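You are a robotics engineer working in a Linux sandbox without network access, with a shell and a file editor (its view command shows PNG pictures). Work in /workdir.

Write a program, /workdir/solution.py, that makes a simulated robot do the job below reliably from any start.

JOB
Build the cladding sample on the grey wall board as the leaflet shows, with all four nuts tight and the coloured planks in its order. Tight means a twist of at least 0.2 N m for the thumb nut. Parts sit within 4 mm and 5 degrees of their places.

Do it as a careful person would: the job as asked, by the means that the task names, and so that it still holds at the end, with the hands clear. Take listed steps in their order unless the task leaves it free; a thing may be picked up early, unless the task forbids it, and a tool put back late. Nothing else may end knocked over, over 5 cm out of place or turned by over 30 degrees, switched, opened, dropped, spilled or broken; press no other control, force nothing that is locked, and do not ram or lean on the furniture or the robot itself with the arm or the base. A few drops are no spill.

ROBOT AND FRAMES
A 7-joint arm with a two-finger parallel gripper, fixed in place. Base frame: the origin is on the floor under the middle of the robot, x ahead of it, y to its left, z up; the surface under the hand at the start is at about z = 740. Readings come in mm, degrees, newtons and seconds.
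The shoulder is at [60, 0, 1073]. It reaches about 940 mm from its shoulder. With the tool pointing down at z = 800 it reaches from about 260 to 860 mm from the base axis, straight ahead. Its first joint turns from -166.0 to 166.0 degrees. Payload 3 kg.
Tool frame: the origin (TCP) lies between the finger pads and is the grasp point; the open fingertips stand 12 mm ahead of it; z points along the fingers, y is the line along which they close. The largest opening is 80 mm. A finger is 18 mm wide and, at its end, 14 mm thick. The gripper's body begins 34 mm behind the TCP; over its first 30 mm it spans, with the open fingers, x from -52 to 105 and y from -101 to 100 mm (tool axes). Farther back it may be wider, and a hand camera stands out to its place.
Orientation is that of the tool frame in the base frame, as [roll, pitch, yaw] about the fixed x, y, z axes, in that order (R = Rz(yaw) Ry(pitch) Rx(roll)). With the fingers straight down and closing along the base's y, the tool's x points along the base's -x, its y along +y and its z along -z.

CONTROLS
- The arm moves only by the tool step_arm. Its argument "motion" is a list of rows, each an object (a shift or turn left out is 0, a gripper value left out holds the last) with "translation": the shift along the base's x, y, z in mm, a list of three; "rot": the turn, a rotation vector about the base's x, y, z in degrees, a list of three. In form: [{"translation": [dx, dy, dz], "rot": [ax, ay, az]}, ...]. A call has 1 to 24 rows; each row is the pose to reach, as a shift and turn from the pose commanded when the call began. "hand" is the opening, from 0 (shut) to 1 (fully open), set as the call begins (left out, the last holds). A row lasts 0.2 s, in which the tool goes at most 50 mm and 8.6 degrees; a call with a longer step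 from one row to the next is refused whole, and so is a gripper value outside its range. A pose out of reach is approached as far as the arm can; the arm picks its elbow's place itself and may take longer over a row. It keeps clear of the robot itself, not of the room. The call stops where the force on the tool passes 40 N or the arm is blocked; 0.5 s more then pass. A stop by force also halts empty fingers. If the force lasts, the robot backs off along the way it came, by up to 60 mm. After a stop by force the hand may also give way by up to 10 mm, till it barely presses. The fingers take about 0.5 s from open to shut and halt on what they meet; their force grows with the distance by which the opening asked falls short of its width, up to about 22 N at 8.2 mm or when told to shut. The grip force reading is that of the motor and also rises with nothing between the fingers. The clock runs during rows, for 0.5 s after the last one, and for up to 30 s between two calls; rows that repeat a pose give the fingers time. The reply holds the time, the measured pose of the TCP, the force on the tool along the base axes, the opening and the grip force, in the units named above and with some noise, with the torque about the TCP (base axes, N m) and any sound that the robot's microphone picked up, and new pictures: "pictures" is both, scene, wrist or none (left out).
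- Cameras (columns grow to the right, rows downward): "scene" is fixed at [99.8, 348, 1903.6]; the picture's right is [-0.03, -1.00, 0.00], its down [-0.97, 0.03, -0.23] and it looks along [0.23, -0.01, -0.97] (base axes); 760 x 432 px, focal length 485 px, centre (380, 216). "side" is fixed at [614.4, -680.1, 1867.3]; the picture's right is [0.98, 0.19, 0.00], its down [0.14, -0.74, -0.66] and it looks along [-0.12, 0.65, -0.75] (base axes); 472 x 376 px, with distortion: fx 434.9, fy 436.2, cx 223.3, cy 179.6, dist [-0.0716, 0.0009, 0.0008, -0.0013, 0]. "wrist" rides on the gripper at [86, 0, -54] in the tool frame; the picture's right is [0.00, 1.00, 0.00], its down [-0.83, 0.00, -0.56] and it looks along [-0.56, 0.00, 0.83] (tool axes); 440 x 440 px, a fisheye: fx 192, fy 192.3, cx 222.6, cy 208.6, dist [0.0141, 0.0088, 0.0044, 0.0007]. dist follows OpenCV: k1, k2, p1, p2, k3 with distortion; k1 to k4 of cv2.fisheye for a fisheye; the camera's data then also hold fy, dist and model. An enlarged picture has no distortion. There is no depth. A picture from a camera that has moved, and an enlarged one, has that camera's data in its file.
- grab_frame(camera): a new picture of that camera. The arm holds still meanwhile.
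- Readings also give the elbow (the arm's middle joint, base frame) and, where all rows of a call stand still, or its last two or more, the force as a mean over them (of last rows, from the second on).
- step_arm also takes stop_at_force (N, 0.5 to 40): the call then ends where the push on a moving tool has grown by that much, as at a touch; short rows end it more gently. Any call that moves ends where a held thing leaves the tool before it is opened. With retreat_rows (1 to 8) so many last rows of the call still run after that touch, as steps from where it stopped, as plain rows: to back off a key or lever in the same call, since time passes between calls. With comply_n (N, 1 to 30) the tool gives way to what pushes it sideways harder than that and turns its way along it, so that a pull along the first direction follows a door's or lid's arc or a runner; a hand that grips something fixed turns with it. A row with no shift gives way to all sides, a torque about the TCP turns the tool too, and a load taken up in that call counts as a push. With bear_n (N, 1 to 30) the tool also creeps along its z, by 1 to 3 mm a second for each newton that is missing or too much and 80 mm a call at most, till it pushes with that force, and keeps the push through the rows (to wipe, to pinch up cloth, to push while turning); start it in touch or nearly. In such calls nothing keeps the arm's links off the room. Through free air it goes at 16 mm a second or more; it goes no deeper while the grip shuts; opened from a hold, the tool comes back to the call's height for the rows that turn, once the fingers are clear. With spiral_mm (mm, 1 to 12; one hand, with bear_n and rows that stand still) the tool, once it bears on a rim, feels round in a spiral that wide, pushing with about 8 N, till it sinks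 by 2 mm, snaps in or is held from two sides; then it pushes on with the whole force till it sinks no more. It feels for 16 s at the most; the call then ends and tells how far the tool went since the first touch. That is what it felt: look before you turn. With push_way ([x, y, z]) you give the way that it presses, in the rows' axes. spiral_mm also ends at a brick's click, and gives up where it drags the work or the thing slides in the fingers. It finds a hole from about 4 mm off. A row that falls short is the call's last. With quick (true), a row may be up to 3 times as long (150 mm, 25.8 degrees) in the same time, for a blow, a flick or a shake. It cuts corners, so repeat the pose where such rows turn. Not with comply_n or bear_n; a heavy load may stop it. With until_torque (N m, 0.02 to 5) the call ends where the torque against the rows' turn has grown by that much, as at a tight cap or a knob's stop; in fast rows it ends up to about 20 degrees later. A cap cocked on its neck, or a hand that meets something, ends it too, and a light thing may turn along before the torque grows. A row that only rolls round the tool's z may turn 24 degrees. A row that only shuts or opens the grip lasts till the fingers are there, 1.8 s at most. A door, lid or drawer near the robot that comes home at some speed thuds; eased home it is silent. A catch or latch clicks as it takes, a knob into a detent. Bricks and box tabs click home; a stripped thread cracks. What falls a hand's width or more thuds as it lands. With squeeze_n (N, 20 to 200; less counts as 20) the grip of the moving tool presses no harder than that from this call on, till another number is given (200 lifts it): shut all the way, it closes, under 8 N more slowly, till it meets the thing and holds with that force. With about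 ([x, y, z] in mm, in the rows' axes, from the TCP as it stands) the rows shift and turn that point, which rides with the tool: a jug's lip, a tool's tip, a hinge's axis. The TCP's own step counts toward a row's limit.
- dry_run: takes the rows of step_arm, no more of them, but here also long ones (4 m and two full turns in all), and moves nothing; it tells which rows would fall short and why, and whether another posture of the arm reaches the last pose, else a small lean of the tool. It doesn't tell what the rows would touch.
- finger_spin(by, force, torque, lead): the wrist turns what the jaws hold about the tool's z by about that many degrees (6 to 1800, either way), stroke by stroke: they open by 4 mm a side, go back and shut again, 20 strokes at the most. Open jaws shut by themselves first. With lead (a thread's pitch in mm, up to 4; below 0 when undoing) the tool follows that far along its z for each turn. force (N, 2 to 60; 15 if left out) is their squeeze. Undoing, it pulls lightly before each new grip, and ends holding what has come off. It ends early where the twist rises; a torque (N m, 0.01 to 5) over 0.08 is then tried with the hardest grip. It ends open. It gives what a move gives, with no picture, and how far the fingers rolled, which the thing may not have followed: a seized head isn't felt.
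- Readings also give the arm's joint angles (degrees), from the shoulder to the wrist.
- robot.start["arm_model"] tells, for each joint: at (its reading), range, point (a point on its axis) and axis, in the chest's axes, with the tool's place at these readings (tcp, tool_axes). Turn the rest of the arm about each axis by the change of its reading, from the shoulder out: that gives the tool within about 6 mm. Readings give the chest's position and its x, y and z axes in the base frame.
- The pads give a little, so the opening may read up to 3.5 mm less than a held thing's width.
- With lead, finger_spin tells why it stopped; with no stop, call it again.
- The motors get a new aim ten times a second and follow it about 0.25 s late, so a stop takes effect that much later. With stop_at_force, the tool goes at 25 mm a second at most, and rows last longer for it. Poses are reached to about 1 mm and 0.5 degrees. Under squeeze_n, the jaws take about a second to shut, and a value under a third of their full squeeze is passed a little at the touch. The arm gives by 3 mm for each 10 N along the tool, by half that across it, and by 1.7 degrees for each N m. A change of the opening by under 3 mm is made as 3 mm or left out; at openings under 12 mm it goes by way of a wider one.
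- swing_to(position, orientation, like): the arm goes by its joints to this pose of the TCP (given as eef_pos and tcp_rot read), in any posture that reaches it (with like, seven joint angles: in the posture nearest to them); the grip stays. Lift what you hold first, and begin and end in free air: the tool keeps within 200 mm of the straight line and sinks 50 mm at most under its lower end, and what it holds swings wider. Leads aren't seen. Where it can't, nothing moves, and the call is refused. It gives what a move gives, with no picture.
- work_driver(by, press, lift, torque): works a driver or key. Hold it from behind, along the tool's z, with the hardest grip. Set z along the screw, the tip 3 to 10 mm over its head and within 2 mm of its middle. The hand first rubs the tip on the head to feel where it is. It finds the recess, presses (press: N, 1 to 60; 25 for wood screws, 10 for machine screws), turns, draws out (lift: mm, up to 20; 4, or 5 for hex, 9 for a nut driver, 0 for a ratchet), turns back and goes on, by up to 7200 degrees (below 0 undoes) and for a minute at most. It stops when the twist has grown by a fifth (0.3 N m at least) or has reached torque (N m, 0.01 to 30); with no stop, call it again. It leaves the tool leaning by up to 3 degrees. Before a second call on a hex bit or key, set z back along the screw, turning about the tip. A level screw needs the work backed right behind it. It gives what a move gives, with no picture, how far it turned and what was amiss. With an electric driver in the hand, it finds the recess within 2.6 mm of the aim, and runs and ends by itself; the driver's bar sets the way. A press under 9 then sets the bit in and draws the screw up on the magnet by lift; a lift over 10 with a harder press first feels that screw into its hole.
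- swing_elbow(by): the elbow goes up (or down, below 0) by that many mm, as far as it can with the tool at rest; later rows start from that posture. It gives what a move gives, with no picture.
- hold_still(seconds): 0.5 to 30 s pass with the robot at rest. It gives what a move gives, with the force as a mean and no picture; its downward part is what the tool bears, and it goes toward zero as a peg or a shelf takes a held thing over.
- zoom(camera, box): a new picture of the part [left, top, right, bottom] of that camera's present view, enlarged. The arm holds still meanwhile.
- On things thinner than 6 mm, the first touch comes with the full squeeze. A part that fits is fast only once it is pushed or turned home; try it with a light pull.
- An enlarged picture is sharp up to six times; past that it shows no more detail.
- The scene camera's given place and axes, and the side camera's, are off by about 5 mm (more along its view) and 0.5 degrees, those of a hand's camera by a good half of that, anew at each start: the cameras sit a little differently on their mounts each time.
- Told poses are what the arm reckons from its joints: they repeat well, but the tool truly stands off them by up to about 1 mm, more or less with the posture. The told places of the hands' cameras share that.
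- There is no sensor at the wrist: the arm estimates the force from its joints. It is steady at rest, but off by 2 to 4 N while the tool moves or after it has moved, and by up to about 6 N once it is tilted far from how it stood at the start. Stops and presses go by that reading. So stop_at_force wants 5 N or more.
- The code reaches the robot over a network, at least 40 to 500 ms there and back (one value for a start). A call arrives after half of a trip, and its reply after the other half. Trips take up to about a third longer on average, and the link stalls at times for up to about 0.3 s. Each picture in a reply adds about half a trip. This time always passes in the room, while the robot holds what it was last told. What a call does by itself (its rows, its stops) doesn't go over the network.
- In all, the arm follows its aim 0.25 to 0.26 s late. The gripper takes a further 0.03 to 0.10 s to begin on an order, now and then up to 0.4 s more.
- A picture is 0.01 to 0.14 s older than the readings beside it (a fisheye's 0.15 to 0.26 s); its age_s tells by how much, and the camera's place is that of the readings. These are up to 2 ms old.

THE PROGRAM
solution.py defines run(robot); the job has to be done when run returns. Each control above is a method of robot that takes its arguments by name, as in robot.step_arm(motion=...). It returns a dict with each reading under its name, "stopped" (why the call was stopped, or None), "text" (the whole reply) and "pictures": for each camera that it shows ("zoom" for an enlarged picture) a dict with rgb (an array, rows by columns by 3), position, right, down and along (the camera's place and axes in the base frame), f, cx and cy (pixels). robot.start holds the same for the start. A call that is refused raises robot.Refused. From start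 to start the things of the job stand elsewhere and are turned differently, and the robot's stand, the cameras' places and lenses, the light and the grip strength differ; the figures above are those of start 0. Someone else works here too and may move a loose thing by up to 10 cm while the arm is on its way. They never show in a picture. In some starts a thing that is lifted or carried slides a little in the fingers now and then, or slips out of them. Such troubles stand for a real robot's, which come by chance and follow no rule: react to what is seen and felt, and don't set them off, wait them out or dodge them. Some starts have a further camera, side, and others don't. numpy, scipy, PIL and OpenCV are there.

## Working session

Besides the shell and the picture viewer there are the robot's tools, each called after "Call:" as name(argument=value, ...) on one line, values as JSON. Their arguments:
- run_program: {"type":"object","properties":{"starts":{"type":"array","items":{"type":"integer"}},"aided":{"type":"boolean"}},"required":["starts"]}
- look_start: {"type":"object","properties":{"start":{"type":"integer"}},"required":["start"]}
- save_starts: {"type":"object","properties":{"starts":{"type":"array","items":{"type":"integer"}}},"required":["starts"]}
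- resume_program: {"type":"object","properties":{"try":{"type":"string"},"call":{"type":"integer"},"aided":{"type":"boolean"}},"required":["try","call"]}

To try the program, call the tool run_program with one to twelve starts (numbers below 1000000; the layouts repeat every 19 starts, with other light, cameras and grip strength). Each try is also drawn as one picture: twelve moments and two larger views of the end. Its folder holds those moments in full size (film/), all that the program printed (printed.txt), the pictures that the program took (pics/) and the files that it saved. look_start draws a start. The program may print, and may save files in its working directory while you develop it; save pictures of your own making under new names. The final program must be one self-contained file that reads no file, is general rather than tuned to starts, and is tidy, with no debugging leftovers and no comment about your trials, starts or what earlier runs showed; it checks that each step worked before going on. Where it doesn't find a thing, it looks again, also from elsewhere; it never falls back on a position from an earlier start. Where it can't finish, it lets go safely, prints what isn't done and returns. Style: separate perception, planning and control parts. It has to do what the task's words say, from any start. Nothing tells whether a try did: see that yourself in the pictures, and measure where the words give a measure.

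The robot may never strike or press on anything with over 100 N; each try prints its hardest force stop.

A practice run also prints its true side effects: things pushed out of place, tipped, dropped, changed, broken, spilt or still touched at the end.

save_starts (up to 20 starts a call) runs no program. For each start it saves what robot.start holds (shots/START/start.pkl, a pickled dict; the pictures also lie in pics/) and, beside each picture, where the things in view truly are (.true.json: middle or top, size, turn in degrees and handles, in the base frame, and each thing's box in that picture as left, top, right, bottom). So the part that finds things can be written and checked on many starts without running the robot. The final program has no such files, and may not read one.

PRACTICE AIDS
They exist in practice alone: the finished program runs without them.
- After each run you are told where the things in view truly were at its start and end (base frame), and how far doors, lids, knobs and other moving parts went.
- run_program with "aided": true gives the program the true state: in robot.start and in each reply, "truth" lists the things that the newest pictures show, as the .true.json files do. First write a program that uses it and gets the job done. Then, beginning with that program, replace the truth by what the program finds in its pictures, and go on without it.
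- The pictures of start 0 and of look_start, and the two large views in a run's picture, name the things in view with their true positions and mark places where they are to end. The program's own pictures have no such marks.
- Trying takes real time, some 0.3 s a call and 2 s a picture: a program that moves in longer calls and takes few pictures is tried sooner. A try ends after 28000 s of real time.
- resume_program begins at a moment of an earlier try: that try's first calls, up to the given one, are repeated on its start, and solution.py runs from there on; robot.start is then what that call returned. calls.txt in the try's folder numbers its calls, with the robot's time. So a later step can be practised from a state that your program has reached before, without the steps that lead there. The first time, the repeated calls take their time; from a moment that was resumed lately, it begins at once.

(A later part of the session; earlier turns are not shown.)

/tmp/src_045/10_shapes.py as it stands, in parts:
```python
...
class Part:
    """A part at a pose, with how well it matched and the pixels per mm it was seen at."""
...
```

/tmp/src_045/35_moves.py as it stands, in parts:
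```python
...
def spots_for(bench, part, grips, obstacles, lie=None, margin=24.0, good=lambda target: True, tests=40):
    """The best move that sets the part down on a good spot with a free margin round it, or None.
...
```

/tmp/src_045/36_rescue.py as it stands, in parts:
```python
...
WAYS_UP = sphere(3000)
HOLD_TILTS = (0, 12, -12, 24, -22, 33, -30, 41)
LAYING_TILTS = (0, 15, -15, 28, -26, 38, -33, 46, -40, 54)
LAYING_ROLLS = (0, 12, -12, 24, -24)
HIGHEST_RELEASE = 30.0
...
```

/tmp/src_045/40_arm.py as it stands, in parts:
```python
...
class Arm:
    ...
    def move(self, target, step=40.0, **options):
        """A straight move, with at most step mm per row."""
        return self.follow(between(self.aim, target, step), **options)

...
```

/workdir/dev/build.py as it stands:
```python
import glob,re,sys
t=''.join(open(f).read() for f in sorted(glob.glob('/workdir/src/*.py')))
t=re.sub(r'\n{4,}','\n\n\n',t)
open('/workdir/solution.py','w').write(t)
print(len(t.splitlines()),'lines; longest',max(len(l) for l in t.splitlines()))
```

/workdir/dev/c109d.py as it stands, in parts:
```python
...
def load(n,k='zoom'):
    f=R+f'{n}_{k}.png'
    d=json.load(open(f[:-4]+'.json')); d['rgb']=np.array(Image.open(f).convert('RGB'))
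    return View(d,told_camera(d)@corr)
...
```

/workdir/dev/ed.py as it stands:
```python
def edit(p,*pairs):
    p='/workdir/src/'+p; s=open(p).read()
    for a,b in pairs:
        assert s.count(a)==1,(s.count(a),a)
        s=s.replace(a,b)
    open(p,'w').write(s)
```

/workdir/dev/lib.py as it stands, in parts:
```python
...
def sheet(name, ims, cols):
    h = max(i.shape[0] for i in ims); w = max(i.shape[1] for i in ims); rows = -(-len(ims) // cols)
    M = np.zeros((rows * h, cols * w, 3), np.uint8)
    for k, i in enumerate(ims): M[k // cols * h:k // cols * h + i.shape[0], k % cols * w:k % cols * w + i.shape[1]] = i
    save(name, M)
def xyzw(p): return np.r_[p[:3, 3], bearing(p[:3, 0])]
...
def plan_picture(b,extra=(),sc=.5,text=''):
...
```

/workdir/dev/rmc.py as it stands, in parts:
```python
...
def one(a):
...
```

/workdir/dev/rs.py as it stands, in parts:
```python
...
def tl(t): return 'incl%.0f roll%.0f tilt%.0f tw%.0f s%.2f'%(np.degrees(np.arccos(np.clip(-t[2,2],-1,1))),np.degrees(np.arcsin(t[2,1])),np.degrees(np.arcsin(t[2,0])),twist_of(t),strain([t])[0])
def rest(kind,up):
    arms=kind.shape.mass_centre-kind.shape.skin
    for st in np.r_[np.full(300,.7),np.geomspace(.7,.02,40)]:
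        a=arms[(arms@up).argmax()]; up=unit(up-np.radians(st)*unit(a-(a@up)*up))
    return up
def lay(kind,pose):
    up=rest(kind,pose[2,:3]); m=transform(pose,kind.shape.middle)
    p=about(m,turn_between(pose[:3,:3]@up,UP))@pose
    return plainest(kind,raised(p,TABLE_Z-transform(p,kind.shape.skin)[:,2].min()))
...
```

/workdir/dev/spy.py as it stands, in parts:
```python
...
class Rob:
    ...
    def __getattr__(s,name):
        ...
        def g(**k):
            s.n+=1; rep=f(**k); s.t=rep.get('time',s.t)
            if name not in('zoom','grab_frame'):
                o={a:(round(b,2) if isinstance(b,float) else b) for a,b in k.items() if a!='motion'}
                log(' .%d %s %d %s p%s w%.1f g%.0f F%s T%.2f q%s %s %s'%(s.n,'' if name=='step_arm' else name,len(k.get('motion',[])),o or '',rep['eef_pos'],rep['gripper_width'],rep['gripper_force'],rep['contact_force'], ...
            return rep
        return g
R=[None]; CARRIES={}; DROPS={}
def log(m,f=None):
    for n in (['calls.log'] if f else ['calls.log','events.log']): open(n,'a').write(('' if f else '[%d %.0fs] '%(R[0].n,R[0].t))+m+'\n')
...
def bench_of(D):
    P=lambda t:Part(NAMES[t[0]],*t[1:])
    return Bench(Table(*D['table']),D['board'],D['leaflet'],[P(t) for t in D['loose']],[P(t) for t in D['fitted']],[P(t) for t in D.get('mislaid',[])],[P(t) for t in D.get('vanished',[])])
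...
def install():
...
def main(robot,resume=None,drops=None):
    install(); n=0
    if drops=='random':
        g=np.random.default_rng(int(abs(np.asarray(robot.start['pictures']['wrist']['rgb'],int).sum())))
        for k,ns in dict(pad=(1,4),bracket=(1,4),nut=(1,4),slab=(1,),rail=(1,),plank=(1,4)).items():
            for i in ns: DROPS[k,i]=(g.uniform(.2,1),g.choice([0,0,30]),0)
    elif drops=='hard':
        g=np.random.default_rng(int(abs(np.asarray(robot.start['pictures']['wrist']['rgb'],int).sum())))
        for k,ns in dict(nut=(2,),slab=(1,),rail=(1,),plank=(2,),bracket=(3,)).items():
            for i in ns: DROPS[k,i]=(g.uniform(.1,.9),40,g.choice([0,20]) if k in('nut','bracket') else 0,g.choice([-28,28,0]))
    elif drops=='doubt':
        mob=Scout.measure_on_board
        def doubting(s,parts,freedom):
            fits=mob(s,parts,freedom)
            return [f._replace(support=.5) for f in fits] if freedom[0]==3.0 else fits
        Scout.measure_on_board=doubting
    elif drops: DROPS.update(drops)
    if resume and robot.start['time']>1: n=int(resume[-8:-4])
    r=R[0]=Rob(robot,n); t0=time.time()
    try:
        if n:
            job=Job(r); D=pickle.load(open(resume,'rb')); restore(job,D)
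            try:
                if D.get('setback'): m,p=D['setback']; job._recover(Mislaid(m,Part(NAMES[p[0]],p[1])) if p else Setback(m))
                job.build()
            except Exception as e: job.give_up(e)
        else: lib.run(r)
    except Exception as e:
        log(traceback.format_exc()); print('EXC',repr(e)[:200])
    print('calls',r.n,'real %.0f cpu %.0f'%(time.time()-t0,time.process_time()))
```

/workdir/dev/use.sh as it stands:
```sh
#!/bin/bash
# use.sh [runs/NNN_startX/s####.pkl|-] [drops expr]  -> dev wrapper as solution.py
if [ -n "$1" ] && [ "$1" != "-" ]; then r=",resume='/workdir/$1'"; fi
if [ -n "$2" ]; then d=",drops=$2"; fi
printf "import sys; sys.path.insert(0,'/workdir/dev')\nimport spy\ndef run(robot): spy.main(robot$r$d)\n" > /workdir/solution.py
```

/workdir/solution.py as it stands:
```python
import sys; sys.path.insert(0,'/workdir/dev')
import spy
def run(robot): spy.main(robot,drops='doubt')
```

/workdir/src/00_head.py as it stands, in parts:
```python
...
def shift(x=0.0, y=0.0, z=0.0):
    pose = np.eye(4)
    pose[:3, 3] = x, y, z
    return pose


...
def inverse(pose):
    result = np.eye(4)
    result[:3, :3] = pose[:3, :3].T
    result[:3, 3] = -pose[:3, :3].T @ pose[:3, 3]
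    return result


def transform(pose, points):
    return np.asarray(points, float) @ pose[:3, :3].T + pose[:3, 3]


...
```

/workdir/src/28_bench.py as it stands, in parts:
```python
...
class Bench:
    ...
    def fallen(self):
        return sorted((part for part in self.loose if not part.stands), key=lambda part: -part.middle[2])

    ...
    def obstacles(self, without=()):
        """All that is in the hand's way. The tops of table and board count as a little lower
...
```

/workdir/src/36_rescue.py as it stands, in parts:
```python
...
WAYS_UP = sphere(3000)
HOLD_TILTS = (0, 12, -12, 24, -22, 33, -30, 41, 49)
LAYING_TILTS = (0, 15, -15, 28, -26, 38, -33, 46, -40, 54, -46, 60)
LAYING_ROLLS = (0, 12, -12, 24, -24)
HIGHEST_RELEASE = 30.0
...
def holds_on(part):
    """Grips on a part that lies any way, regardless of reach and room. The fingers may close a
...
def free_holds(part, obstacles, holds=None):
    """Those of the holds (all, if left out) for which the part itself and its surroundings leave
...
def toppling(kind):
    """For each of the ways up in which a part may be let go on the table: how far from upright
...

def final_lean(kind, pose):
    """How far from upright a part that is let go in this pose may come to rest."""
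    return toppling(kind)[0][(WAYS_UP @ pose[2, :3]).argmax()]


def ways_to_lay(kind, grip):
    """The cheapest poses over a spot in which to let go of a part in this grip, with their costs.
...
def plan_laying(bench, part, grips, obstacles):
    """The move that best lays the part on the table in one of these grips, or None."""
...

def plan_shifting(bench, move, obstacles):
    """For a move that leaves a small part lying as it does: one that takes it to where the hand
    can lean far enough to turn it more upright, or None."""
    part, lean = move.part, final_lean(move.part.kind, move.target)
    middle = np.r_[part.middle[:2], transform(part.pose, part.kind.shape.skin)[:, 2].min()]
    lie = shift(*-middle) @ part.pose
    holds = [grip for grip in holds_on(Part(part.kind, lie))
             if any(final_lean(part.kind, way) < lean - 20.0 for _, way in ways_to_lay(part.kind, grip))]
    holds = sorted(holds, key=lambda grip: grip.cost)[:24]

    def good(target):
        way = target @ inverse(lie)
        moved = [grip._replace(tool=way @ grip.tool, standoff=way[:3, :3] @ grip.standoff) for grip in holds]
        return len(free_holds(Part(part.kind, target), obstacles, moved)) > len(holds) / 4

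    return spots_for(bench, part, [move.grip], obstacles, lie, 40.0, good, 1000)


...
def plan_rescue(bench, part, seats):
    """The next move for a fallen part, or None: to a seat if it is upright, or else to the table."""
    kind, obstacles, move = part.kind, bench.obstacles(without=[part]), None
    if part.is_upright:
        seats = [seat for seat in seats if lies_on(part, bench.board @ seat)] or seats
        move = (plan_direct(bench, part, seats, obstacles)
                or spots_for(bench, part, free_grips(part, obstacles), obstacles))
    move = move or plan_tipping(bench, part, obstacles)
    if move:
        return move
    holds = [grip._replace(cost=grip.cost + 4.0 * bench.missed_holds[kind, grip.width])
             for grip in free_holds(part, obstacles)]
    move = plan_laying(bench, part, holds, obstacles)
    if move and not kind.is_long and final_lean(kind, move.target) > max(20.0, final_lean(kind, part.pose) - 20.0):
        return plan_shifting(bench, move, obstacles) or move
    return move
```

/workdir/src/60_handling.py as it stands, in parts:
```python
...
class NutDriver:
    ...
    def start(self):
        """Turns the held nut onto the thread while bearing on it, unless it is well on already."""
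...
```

```bash
cd /workdir; python3 - <<'E'
import sys; sys.path.insert(0,'dev')
from ed import edit
edit('36_rescue.py',
('''HOLD_TILTS = (0, 12, -12, 24, -22, 33, -30, 41, 49)
LAYING_TILTS = (0, 15, -15, 28, -26, 38, -33, 46, -40, 54, -46, 60)
''','''HOLD_TILTS = (0, 12, -12, 24, -22, 33, -30, 41)
LAYING_TILTS = (0, 15, -15, 28, -26, 38, -33, 46, -40, 54)
'''))
E
time OMP_NUM_THREADS=1 NP=2 python3 dev/rmc.py 0 48 v
```

```text
16 layouts
('bracket', 'C') [('none0', 2), ('ok1', 21), ('ok2', 25)] cpu max 3
     (0, 'ok1') (['w40 h-30 l54 >0'],)
     (1, 'ok1') (['w40 h-30 l54 >0'],)
     (2, 'ok2') (['w40 h-12 l0 >148', 'w40 h-30 l54 >0'],)
     (3, 'ok2') (['w40 h-0 l-0 >148', 'w40 h-30 l54 >0'],)
     (4, 'none0') ([],)
     (5, 'ok2') (['w40 h-0 l0 >148', 'w40 h-30 l54 >0'],)
     (6, 'ok1') (['w40 h-30 l54 >0'],)
     (7, 'ok2') (['w40 h-0 l0 >148', 'w40 h-30 l54 >0'],)
     (8, 'ok2') (['w40 h-0 l0 >148', 'w40 h-30 l54 >0'],)
     (9, 'ok2') (['w40 h-0 l0 >148', 'w40 h-30 l54 >0'],)
     (10, 'ok2') (['w40 h-0 l0 >148', 'w40 h-30 l54 >0'],)
     (11, 'ok2') (['w40 h-0 l0 >148', 'w40 h-30 l54 >0'],)
     (12, 'ok2') (['w40 h-0 l-0 >148', 'w40 h-30 l54 >0'],)
     (13, 'ok2') (['w40 h-0 l-0 >148', 'w40 h-30 l54 >0'],)
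     (14, 'ok2') (['w40 h-0 l0 >148', 'w40 h-30 l54 >0'],)
     (15, 'ok1') (['w40 h-30 l54 >0'],)
     (16, 'ok1') (['w40 h-30 l54 >0'],)
     (17, 'ok2') (['w40 h-0 l-0 >148', 'w40 h-30 l54 >0'],)
     (18, 'ok1') (['w40 h-30 l54 >0'],)
     (19, 'ok2') (['w40 h-0 l-0 >148', 'w40 h-30 l54 >0'],)
     (20, 'ok2') (['w40 h-0 l-0 >148', 'w40 h-30 l54 >0'],)
     (21, 'ok2') (['w40 h-0 l-0 >148', 'w40 h-30 l54 >0'],)
     (22, 'ok1') (['w40 h-30 l54 >0'],)
     (23, 'ok1') (['w40 h42 l-40 >0'],)
     (24, 'ok1') (['w40 h-30 l54 >0'],)
     (25, 'ok1') (['w40 h-30 l54 >0'],)
     (26, 'ok2') (['w40 h-0 l0 >148', 'w40 h-30 l54 >0'],)
     (27, 'ok1') (['w40 h-30 l54 >0'],)
     (28, 'ok2') (['w40 h-0 l-0 >148', 'w40 h-30 l54 >0'],)
     (29, 'ok2') (['w40 h-0 l0 >148', 'w40 h-30 l54 >0'],)
     (30, 'ok2') (['w40 h-0 l-0 >148', 'w40 h-30 l54 >0'],)
     (31, 'ok2') (['w40 h-0 l0 >148', 'w40 h-30 l54 >0'],)
     (32, 'ok1') (['w40 h-30 l54 >0'],)
     (33, 'ok2') (['w40 h-0 l-0 >148', 'w40 h-30 l54 >0'],)
     (34, 'ok1') (['w40 h-30 l54 >0'],)
     (35, 'ok1') (['w40 h41 l-40 >0'],)
     (36, 'ok2') (['w40 h-0 l-0 >148', 'w40 h-30 l54 >0'],)
     (37, 'none0') ([],)
     (38, 'ok2') (['w40 h-0 l-0 >148', 'w40 h-30 l54 >0'],)
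     (39, 'ok2') (['w40 h-0 l-0 >148', 'w40 h-30 l54 >0'],)
     (40, 'ok1') (['w40 h-30 l54 >0'],)
     (41, 'ok1') (['w40 h41 l-40 >0'],)
     (42, 'ok2') (['w40 h-0 l-0 >148', 'w40 h-30 l54 >0'],)
     (43, 'ok1') (['w40 h-30 l54 >0'],)
     (44, 'ok1') (['w40 h-30 l54 >0'],)
     (45, 'ok1') (['w40 h-30 l54 >0'],)
     (46, 'ok1') (['w40 h-30 l54 >0'],)
     (47, 'ok1') (['w40 h-30 l54 >0'],)
real	0m42.410s
user	1m23.231s
sys	0m0.180s
```

```bash
cd /workdir; python3 - <<'E'
import sys; sys.path.insert(0,'dev')
from ed import edit
edit('36_rescue.py',
('''    move = plan_laying(bench, part, holds, obstacles)
    if move and not kind.is_long and final_lean(kind, move.target) > max(20.0, final_lean(kind, part.pose) - 20.0):
        return plan_shifting(bench, move, obstacles) or move
    return move
''','''    move = plan_laying(bench, part, holds, obstacles)
    if move and not kind.is_long and not is_righted(part, move.target):
        return plan_shifting(bench, part, move.grip, obstacles) or move
    return move
'''),
('''def final_lean(kind, pose):
    """How far from upright a part that is let go in this pose may come to rest."""
    return toppling(kind)[0][(WAYS_UP @ pose[2, :3]).argmax()]
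''','''def is_righted(part, pose):
    """Whether the part, let go in this pose, comes to rest upright or nearer to that than now."""
    now, then = (toppling(part.kind)[0][(WAYS_UP @ one[2, :3]).argmax()] for one in (part.pose, pose))
    return then < max(20.0, now - 20.0)
'''),
('''def plan_shifting(bench, move, obstacles):
    """For a move that leaves a small part lying as it does: one that takes it to where the hand
    can lean far enough to turn it more upright, or None."""
    part, lean = move.part, final_lean(move.part.kind, move.target)
    middle = np.r_[part.middle[:2], transform(part.pose, part.kind.shape.skin)[:, 2].min()]
    lie = shift(*-middle) @ part.pose
    holds = [grip for grip in holds_on(Part(part.kind, lie))
             if any(final_lean(part.kind, way) < lean - 20.0 for _, way in ways_to_lay(part.kind, grip))]
    holds = sorted(holds, key=lambda grip: grip.cost)[:24]

    def good(target):
        way = target @ inverse(lie)
        moved = [grip._replace(tool=way @ grip.tool, standoff=way[:3, :3] @ grip.standoff) for grip in holds]
        return len(free_holds(Part(part.kind, target), obstacles, moved)) > len(holds) / 4

    return spots_for(bench, part, [move.grip], obstacles, lie, 40.0, good, 1000)
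''','''def plan_shifting(bench, part, grip, obstacles):
    """The move in this grip that takes a small part, lying as it does, to where the hand can lean
    far enough to right it; or None."""
    kind = part.kind
    lie = shift(*-part.middle[:2], -transform(part.pose, kind.shape.skin)[:, 2].min()) @ part.pose
    holds = sorted((hold for hold in holds_on(Part(kind, lie))
                    if any(is_righted(part, way) for _, way in ways_to_lay(kind, hold))),
                   key=lambda hold: hold.cost)[:24]

    def good(target):
        way = target @ inverse(lie)
        there = [hold._replace(tool=way @ hold.tool, standoff=way[:3, :3] @ hold.standoff) for hold in holds]
        return len(free_holds(Part(kind, target), obstacles, there)) > len(holds) / 4

    return spots_for(bench, part, [grip], obstacles, lie, 40.0, good, 1000)
'''))
E
python3 dev/build.py; cat > dev/rmc1.py <<'E'
import sys; sys.path.insert(0,'dev')
import rmc, lib
from lib import *
ims=[]
old=rmc.plan_rescue
def pr(b,p,s):
    m=old(b,p,s)
    if not m: ims.append(plan_picture(b,[(p.pose,p.kind.shape.hull,(255,0,255))],text='%s r%.0f holds %d'%(p.kind.name,np.linalg.norm((p.middle-SHOULDER)[:2]),len(free_holds(p,b.obstacles(without=[p]))))))
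    return m
rmc.plan_rescue=pr
for a in ((0,4),(0,37)): print(rmc.one(a))
for s in range(24):
    r=rmc.one((7,s))
    if r[2].startswith('none'): print(r); break
sheet('/tmp/zs.png',ims,2)
E
python3 dev/rmc1.py; python3 - <<'E'
import sys; sys.path.insert(0,'/workdir/dev')
import spy
from lib import *
b=spy.bench_of(pickle.load(open('/workdir/runs/046_start109/s0314.pkl','rb')))
from rs import lay,tl
p=b.fallen()[0]
for i in range(3):
    m=plan_rescue(b,p,[]); print(tl(m.grip.tool),m.grip.width,'|',tl(m.target@inverse(m.grip.held)),xyzw(m.target),m.target[2,:3]); p.pose=lay(p.kind,m.target)
    if p.stands: break
E
```

```text
3055 lines; longest 110
(0, 4, 'none0', 1.21115203, [])
(0, 37, 'none0', 1.408611419, [])
(7, 22, 'none0', 2.2199718299999986, [])
incl0 roll0 tilt-0 tw56 s0.00 40 | incl0 roll0 tilt-0 tw-23 s0.00 [ 22.37 616.22 766.17 -20.67] [-0.   -0.53 -0.85]
incl30 roll-0 tilt-30 tw157 s0.11 40 | incl54 roll-0 tilt54 tw-62 s0.29 [ 46.09 639.25 778.08 119.33] [ 0.   -0.9   0.44]
```

View /tmp/zs.png

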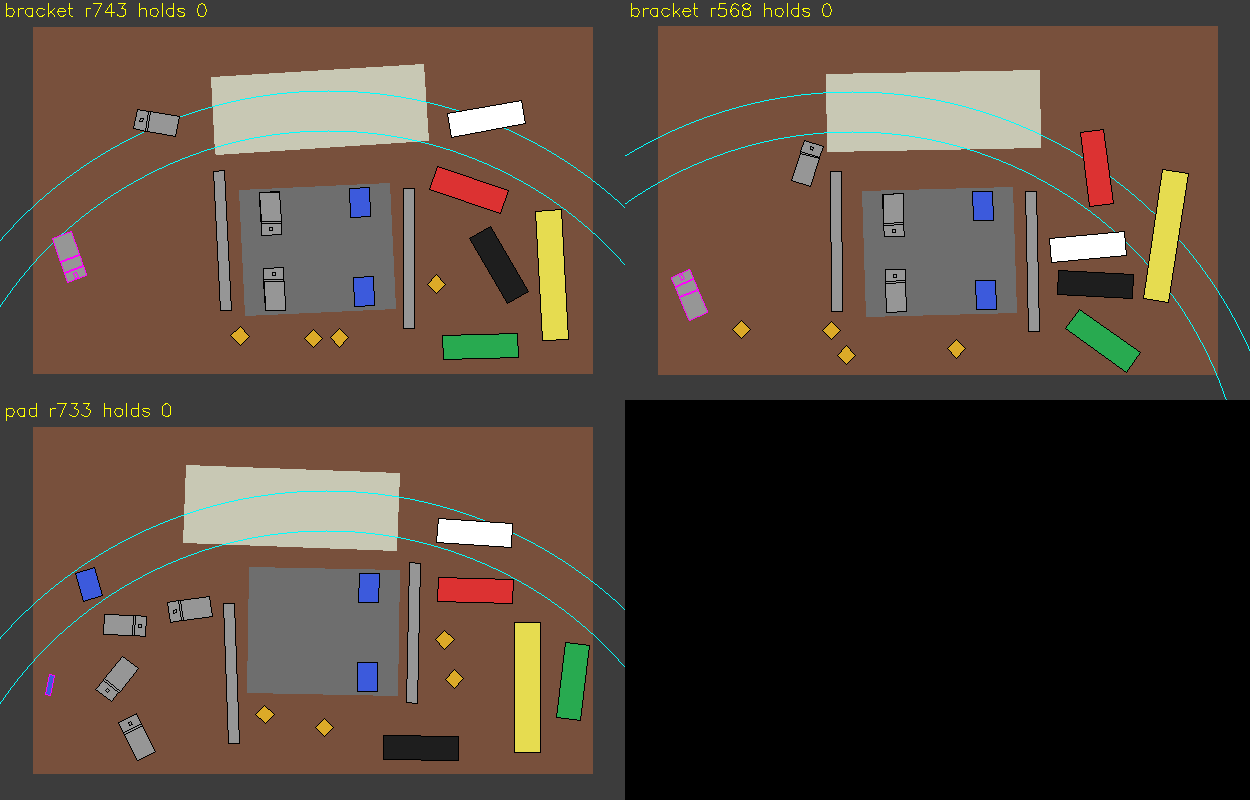

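```bash
cd /workdir; python3 - <<'E'
s=open('dev/spy.py').read()
s=s.replace("""    elif drops: DROPS.update(drops)""","""    elif drops=='brackets':
        Job.steps=[PADS,BRACKETS]
    elif drops: DROPS.update(drops)""")
open('dev/spy.py','w').write(s)
E
dev/use.sh runs/046_start109/s0314.pkl "'brackets'"; cat solution.py; sed -n '313,315p' runs/046_start109/calls.txt
```

```text
import sys; sys.path.insert(0,'/workdir/dev')
import spy
def run(robot): spy.main(robot,resume='/workdir/runs/046_start109/s0314.pkl',drops='brackets')
313 518.7 s grab_frame
314 519.0 s zoom
315 531.1 s step_arm
```

Call:
resume_program(try="046_start109", call=314)

```text
start 109: the program ran to its end; ended at 772 s after 151 calls; force stops 0; side effects: none; picture: runs/047_start109/film.png
truly, at the start (base frame, mm): wall board middle [392.0, 414.0, 767.0], turned -135.0 degrees; thermal pad middle [236.0, 617.0, 745.0], turned -39.0 degrees; wall bracket middle [-14.0, 506.0, 764.0], turned 158.0 degrees; thermal pad middle [91.0, 832.0, 745.0], turned -115.0 degrees; wall bracket middle [69.0, 580.0, 764.0], turned 33.0 degrees; thermal pad middle [267.0, 711.0, 745.0], turned -121.0 degrees; wall bracket middle [123.0, 656.0, 764.0], turned -151.0 degrees; thermal pad middle [206.0, 788.0, 745.0], turned 167.0 degrees; wall bracket middle [352.0, 795.0, 764.0], turned 16.0 degrees; insulation slab middle [676.0, 51.0, 760.0], turned 36.0 degrees; carrier rail middle [238.0, 491.0, 752.0], turned 41.0 degrees; carrier rail middle [493.0, 269.0, 752.0], turned 45.0 degrees; white plank middle [584.0, 203.0, 750.0], turned -49.0 degrees; green plank middle [462.0, 75.0, 750.0], turned -37.0 degrees; red plank middle [672.0, 275.0, 750.0], turned -35.0 degrees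; black plank middle [537.0, 139.0, 750.0], turned -44.0 degrees
truly, at the end (base frame, mm): wall board middle [392.0, 414.0, 767.0], turned -135.0 degrees; thermal pad middle [266.0, 414.0, 765.0], turned 45.0 degrees; wall bracket middle [275.0, 404.0, 794.0], turned 45.0 degrees; thermal pad middle [392.0, 288.0, 765.0], turned -135.0 degrees; wall bracket middle [402.0, 531.0, 794.0], turned 45.0 degrees; thermal pad middle [519.0, 415.0, 765.0], turned -135.0 degrees; wall bracket middle [382.0, 297.0, 794.0], turned -135.0 degrees; thermal pad middle [393.0, 541.0, 765.0], turned 45.0 degrees; wall bracket middle [509.0, 424.0, 794.0], turned -135.0 degrees; insulation slab middle [676.0, 51.0, 760.0], turned 36.0 degrees; carrier rail middle [238.0, 491.0, 752.0], turned 41.0 degrees; carrier rail middle [493.0, 269.0, 752.0], turned 45.0 degrees; white plank middle [584.0, 203.0, 750.0], turned -49.0 degrees; green plank middle [462.0, 75.0, 750.0], turned -37.0 degrees; red plank middle [672.0, 275.0, 750.0], turned -35.0 degrees; black plank middle [537.0, 139.0, 750.0], turned -44.0 degrees
calls 465 real 297 cpu 30
```

```bash
cd /workdir; grep -E "SETBACK|FOUND|plan |rescue|ALLROUND|onboard|GIVEUP|inhand" runs/047_start109/events.log | cut -c1-160; cat src/36_rescue.py | sed -n 1,70p
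```

```text
[315 519s] rescue roll0 lay incl0 roll0 up[-0.0 -5.3 -8.5]
[315 519s] plan bracket table c1.3 tilt-0 tw56 s0.00 w40 p5.0 at 45.2 631.2 765.9 59.3 22.4 616.2 766.2 -20.7 cpu2.2
[317 525s] rescue roll0 lay incl0 roll0 up[-0.0 -5.3 -8.5]
[317 525s] plan bracket table c1.3 tilt-0 tw56 s0.00 w40 p5.0 at 45.6 631.2 765.9 59.5 43.6 637.4 766.2 -20.5 cpu2.0
[329 544s] inhand bracket d[-0.2 0.0 -0.1 -0.0 0.0 0.3] sup0.76 n167 cpu0.3
[333 552s] SETBACK the bracket was left to settle at 43.8 637.4 765.5 -145.6 26.5 -7.5
[351 576s] FOUND bracket m0.92 mid[48.0 649.9 744.6] up[-0.0 -5.3 -8.5] stands False cpu6.7
[351 576s] rescue roll-0 lay incl54 roll-0 up[0.0 -9.0 4.4]
[351 576s] plan bracket table c4.2 tilt-30 tw158 s0.14 w40 p5.0 at 43.5 637.7 765.4 -20.6 46.1 639.3 778.2 119.4 cpu0.8
[355 589s] rescue roll-0 lay incl54 roll-0 up[0.0 -9.0 4.4]
[355 589s] plan bracket table c4.2 tilt-30 tw158 s0.14 w40 p5.0 at 43.3 637.9 765.4 -20.6 46.1 639.3 778.2 119.4 cpu0.8
[368 614s] inhand bracket d[-0.3 0.0 -0.1 -0.0 -0.4 0.4] sup0.93 n163 cpu0.3
[372 622s] SETBACK the bracket was left to settle at 45.7 639.6 777.9 -38.5 -65.6 104.6
[391 648s] FOUND bracket m0.92 mid[52.9 638.5 764.5] up[0.0 -0.0 10.0] stands True cpu6.5
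[391 648s] plan bracket seat c1.2 tilt-0 tw-65 s0.00 w40 p6.0 at 52.9 638.5 740.0 113.9 382.0 296.6 770.0 -135.0 cpu0.2
[398 667s] plan bracket seat c0.4 tilt-0 tw-65 s0.00 w40 p6.0 at 52.3 638.3 740.0 114.0 382.0 296.6 770.0 -135.0 cpu0.1
[406 683s] inhand bracket d[-0.0 -0.1 0.0 0.0 0.0 -0.3] sup0.80 n261 cpu0.2
[413 694s] onboard bracket d[0.0 -0.5 0.0 0.0 0.0 0.1] z10.0 sup0.69 n284
[414 694s] onboard bracket d[-0.0 -0.1 0.0 0.0 0.0 -0.1] z10.0 sup0.74 n284
[414 694s] plan bracket table c11.1 tilt-32 tw-38 s0.47 w6 p6.0 at 352.2 795.2 740.0 15.4 260.3 734.6 740.0 55.4 cpu0.3
[421 703s] plan bracket table c11.1 tilt-32 tw-38 s0.47 w6 p6.0 at 351.9 795.0 740.0 15.5 260.3 734.6 740.0 55.5 cpu0.3
[431 718s] inhand bracket d[1.2 0.0 2.6 -0.0 -0.3 -0.4] sup0.85 n275 cpu0.2
[438 727s] plan bracket seat c1.5 tilt-0 tw72 s0.00 w40 p6.0 at 259.4 734.4 740.0 55.6 508.9 424.0 770.0 -135.0 cpu0.1
[444 735s] plan bracket seat c1.4 tilt-0 tw72 s0.00 w40 p6.0 at 260.3 734.9 740.0 55.7 508.9 424.0 770.0 -135.0 cpu0.1
[456 757s] inhand bracket d[0.3 -0.1 0.5 0.0 0.5 0.3] sup0.76 n144 cpu0.1
[463 768s] onboard bracket d[0.1 -0.0 -0.0 0.0 0.0 -0.1] z10.0 sup0.78 n201
[464 768s] onboard bracket d[0.1 -0.0 0.0 0.0 0.0 -0.0] z10.0 sup0.75 n201


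# ======================================================================================
# Planning: setting a fallen part back on its feet
# ======================================================================================

WAYS_UP = sphere(3000)
HOLD_TILTS = (0, 12, -12, 24, -22, 33, -30, 41)
LAYING_TILTS = (0, 15, -15, 28, -26, 38, -33, 46, -40, 54)
LAYING_ROLLS = (0, 12, -12, 24, -24)
HIGHEST_RELEASE = 30.0


@functools.cache
def hold_faces(kind):
    """For each hold, points on the two faces of the part that the fingers bear on."""
    faces = []
    for point, line, width in kind.holds:
        patch = point + grid(20.0, 2.0, *turn_between(UP, line)[:3, :2].T)
        sides = [patch + side * (width / 2 - 1.0) * line for side in (-1.0, 1.0)]
        faces.append([side[kind.shape.fills(side)] for side in sides])
    return faces


def is_between_pads(points):
    """Whether any of these points of the tool frame is where the shutting fingers meet it."""
    return ((np.abs(points[:, 0]) < 9.0) & (points[:, 2] < FINGER_TIP - 1.0)).any()


def holds_on(part):
    """Grips on a part that lies any way, regardless of reach and room. The fingers may close a
    little askew, and so turn it."""
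    kind, grips = part.kind, []
    floor = transform(part.pose, kind.shape.skin)[:, 2].min()
    for ((point, line, width), faces), side in itertools.product(zip(kind.holds, hold_faces(kind)), (-1, 1)):
        point, line = transform(part.pose, point), side * part.pose[:3, :3] @ line
        slope = np.degrees(np.arcsin(np.clip(line[2], -1.0, 1.0)))
        rolls = [roll for roll in {slope, 0.0, slope - 12.0, slope + 12.0, slope - 22.0, slope + 22.0}
                 if abs(roll - slope) < 23.0 and abs(roll) < 33.0]
        for roll, tilt in itertools.product(rolls, HOLD_TILTS):
            axes = turn('x', roll) @ turn('y', 180.0 + tilt)
            tool = flat(*point, bearing(line) - 90.0) @ axes @ shift(z=-5.0)
            slant = 12.0 * np.sin(np.radians(abs(roll - slope)))
            tips = fingertip_corners(width + 2 * slant + 8.0)
            tool = raised(tool, max(0.0, floor + 2.0 - transform(tool, tips)[:, 2].min()))
            aside, _, depth = transform(inverse(tool), point)
            if (depth < FINGER_TIP - 0.5 and abs(aside) < 8.0
                    and all(is_between_pads(transform(inverse(tool) @ part.pose, face)) for face in faces)):
                turned = about(point, turn_between(line, tool[:3, 1])) @ part.pose
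                held = inverse(tool) @ turned
                held[1, 3] -= transform(inverse(tool), point)[1]
                cost = (abs(tilt) / 14.0 + abs(roll) / 20.0 + abs(roll - slope) / 8.0 + (depth - 5.0) / 5.0
                        + np.linalg.norm(point - transform(part.pose, kind.shape.mass_centre)) / 35.0)
                grips.append(Grip(tool, held, width, slant, cost, -28.0 * tool[:3, 2]))
    return grips


def free_holds(part, obstacles, holds=None):
    """Those of the holds (all, if left out) for which the part itself and its surroundings leave
    room, the best first."""
    grips, blocks = [], part.kind.shape.blocks
    for grip in within_reach(holds_on(part) if holds is None else holds):
        if Boxes([(np.eye(4), finger_blocks(grip.width + 2.0))]).gap(Boxes([(grip.held, blocks)])) < 0.5:
            continue
        play, cost = room_for(grip.tool, grip.width + 2 * grip.play, obstacles, 5.0, grip.standoff)
        hand = Hand(grip.width + 2 * (grip.play + play))
        if (cost < np.inf and hand.opening <= FULL_OPENING
                and hand.gap(way_down(grip.tool, grip.standoff), Boxes([(part.pose, blocks)])) > 1.0):
            grips.append(grip._replace(play=grip.play + play, cost=grip.cost + cost))
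    return sorted(grips, key=lambda grip: grip.cost)
```

```bash
cd /workdir; python3 - <<'E'
s=open('dev/spy.py').read()
s=s.replace("""            s.n+=1; rep=f(**k)""","""            if time.time()-T0[0]>T0[1]: raise KeyboardInterrupt('dev time limit')
            s.n+=1; rep=f(**k)""")
s=s.replace("R=[None];","T0=[time.time(),3900]; R=[None];")
s=s.replace("    except Exception as e:\n        log(traceback","    except BaseException as e:\n        log(traceback")
s=s.replace("    install(); n=0","    install(); n=0; T0[0]=time.time()")
s=s.replace("""    elif drops=='brackets':""","""    elif drops=='tumble':
        g=np.random.default_rng(int(abs(np.asarray(robot.start['pictures']['wrist']['rgb'],int).sum())))
        late=g.choice(['slab','rail','plank'])
        for k,ns in {'pad':(2,),'bracket':(1,5),late:(1 if late=='slab' else 2,)}.items():
            for i in ns: DROPS[k,i]=(g.uniform(.05,1),40,g.choice([-20,25,35]) if k in('pad','bracket') else 0,g.choice([-20,20,0]))
    elif drops=='brackets':""")
open('dev/spy.py','w').write(s)
E
python3 dev/build.py; cp solution.py dev/solution_047.py; dev/use.sh - "'tumble'"; cat solution.py
```

```text
3055 lines; longest 110
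import sys; sys.path.insert(0,'/workdir/dev')
import spy
def run(robot): spy.main(robot,drops='tumble')
```

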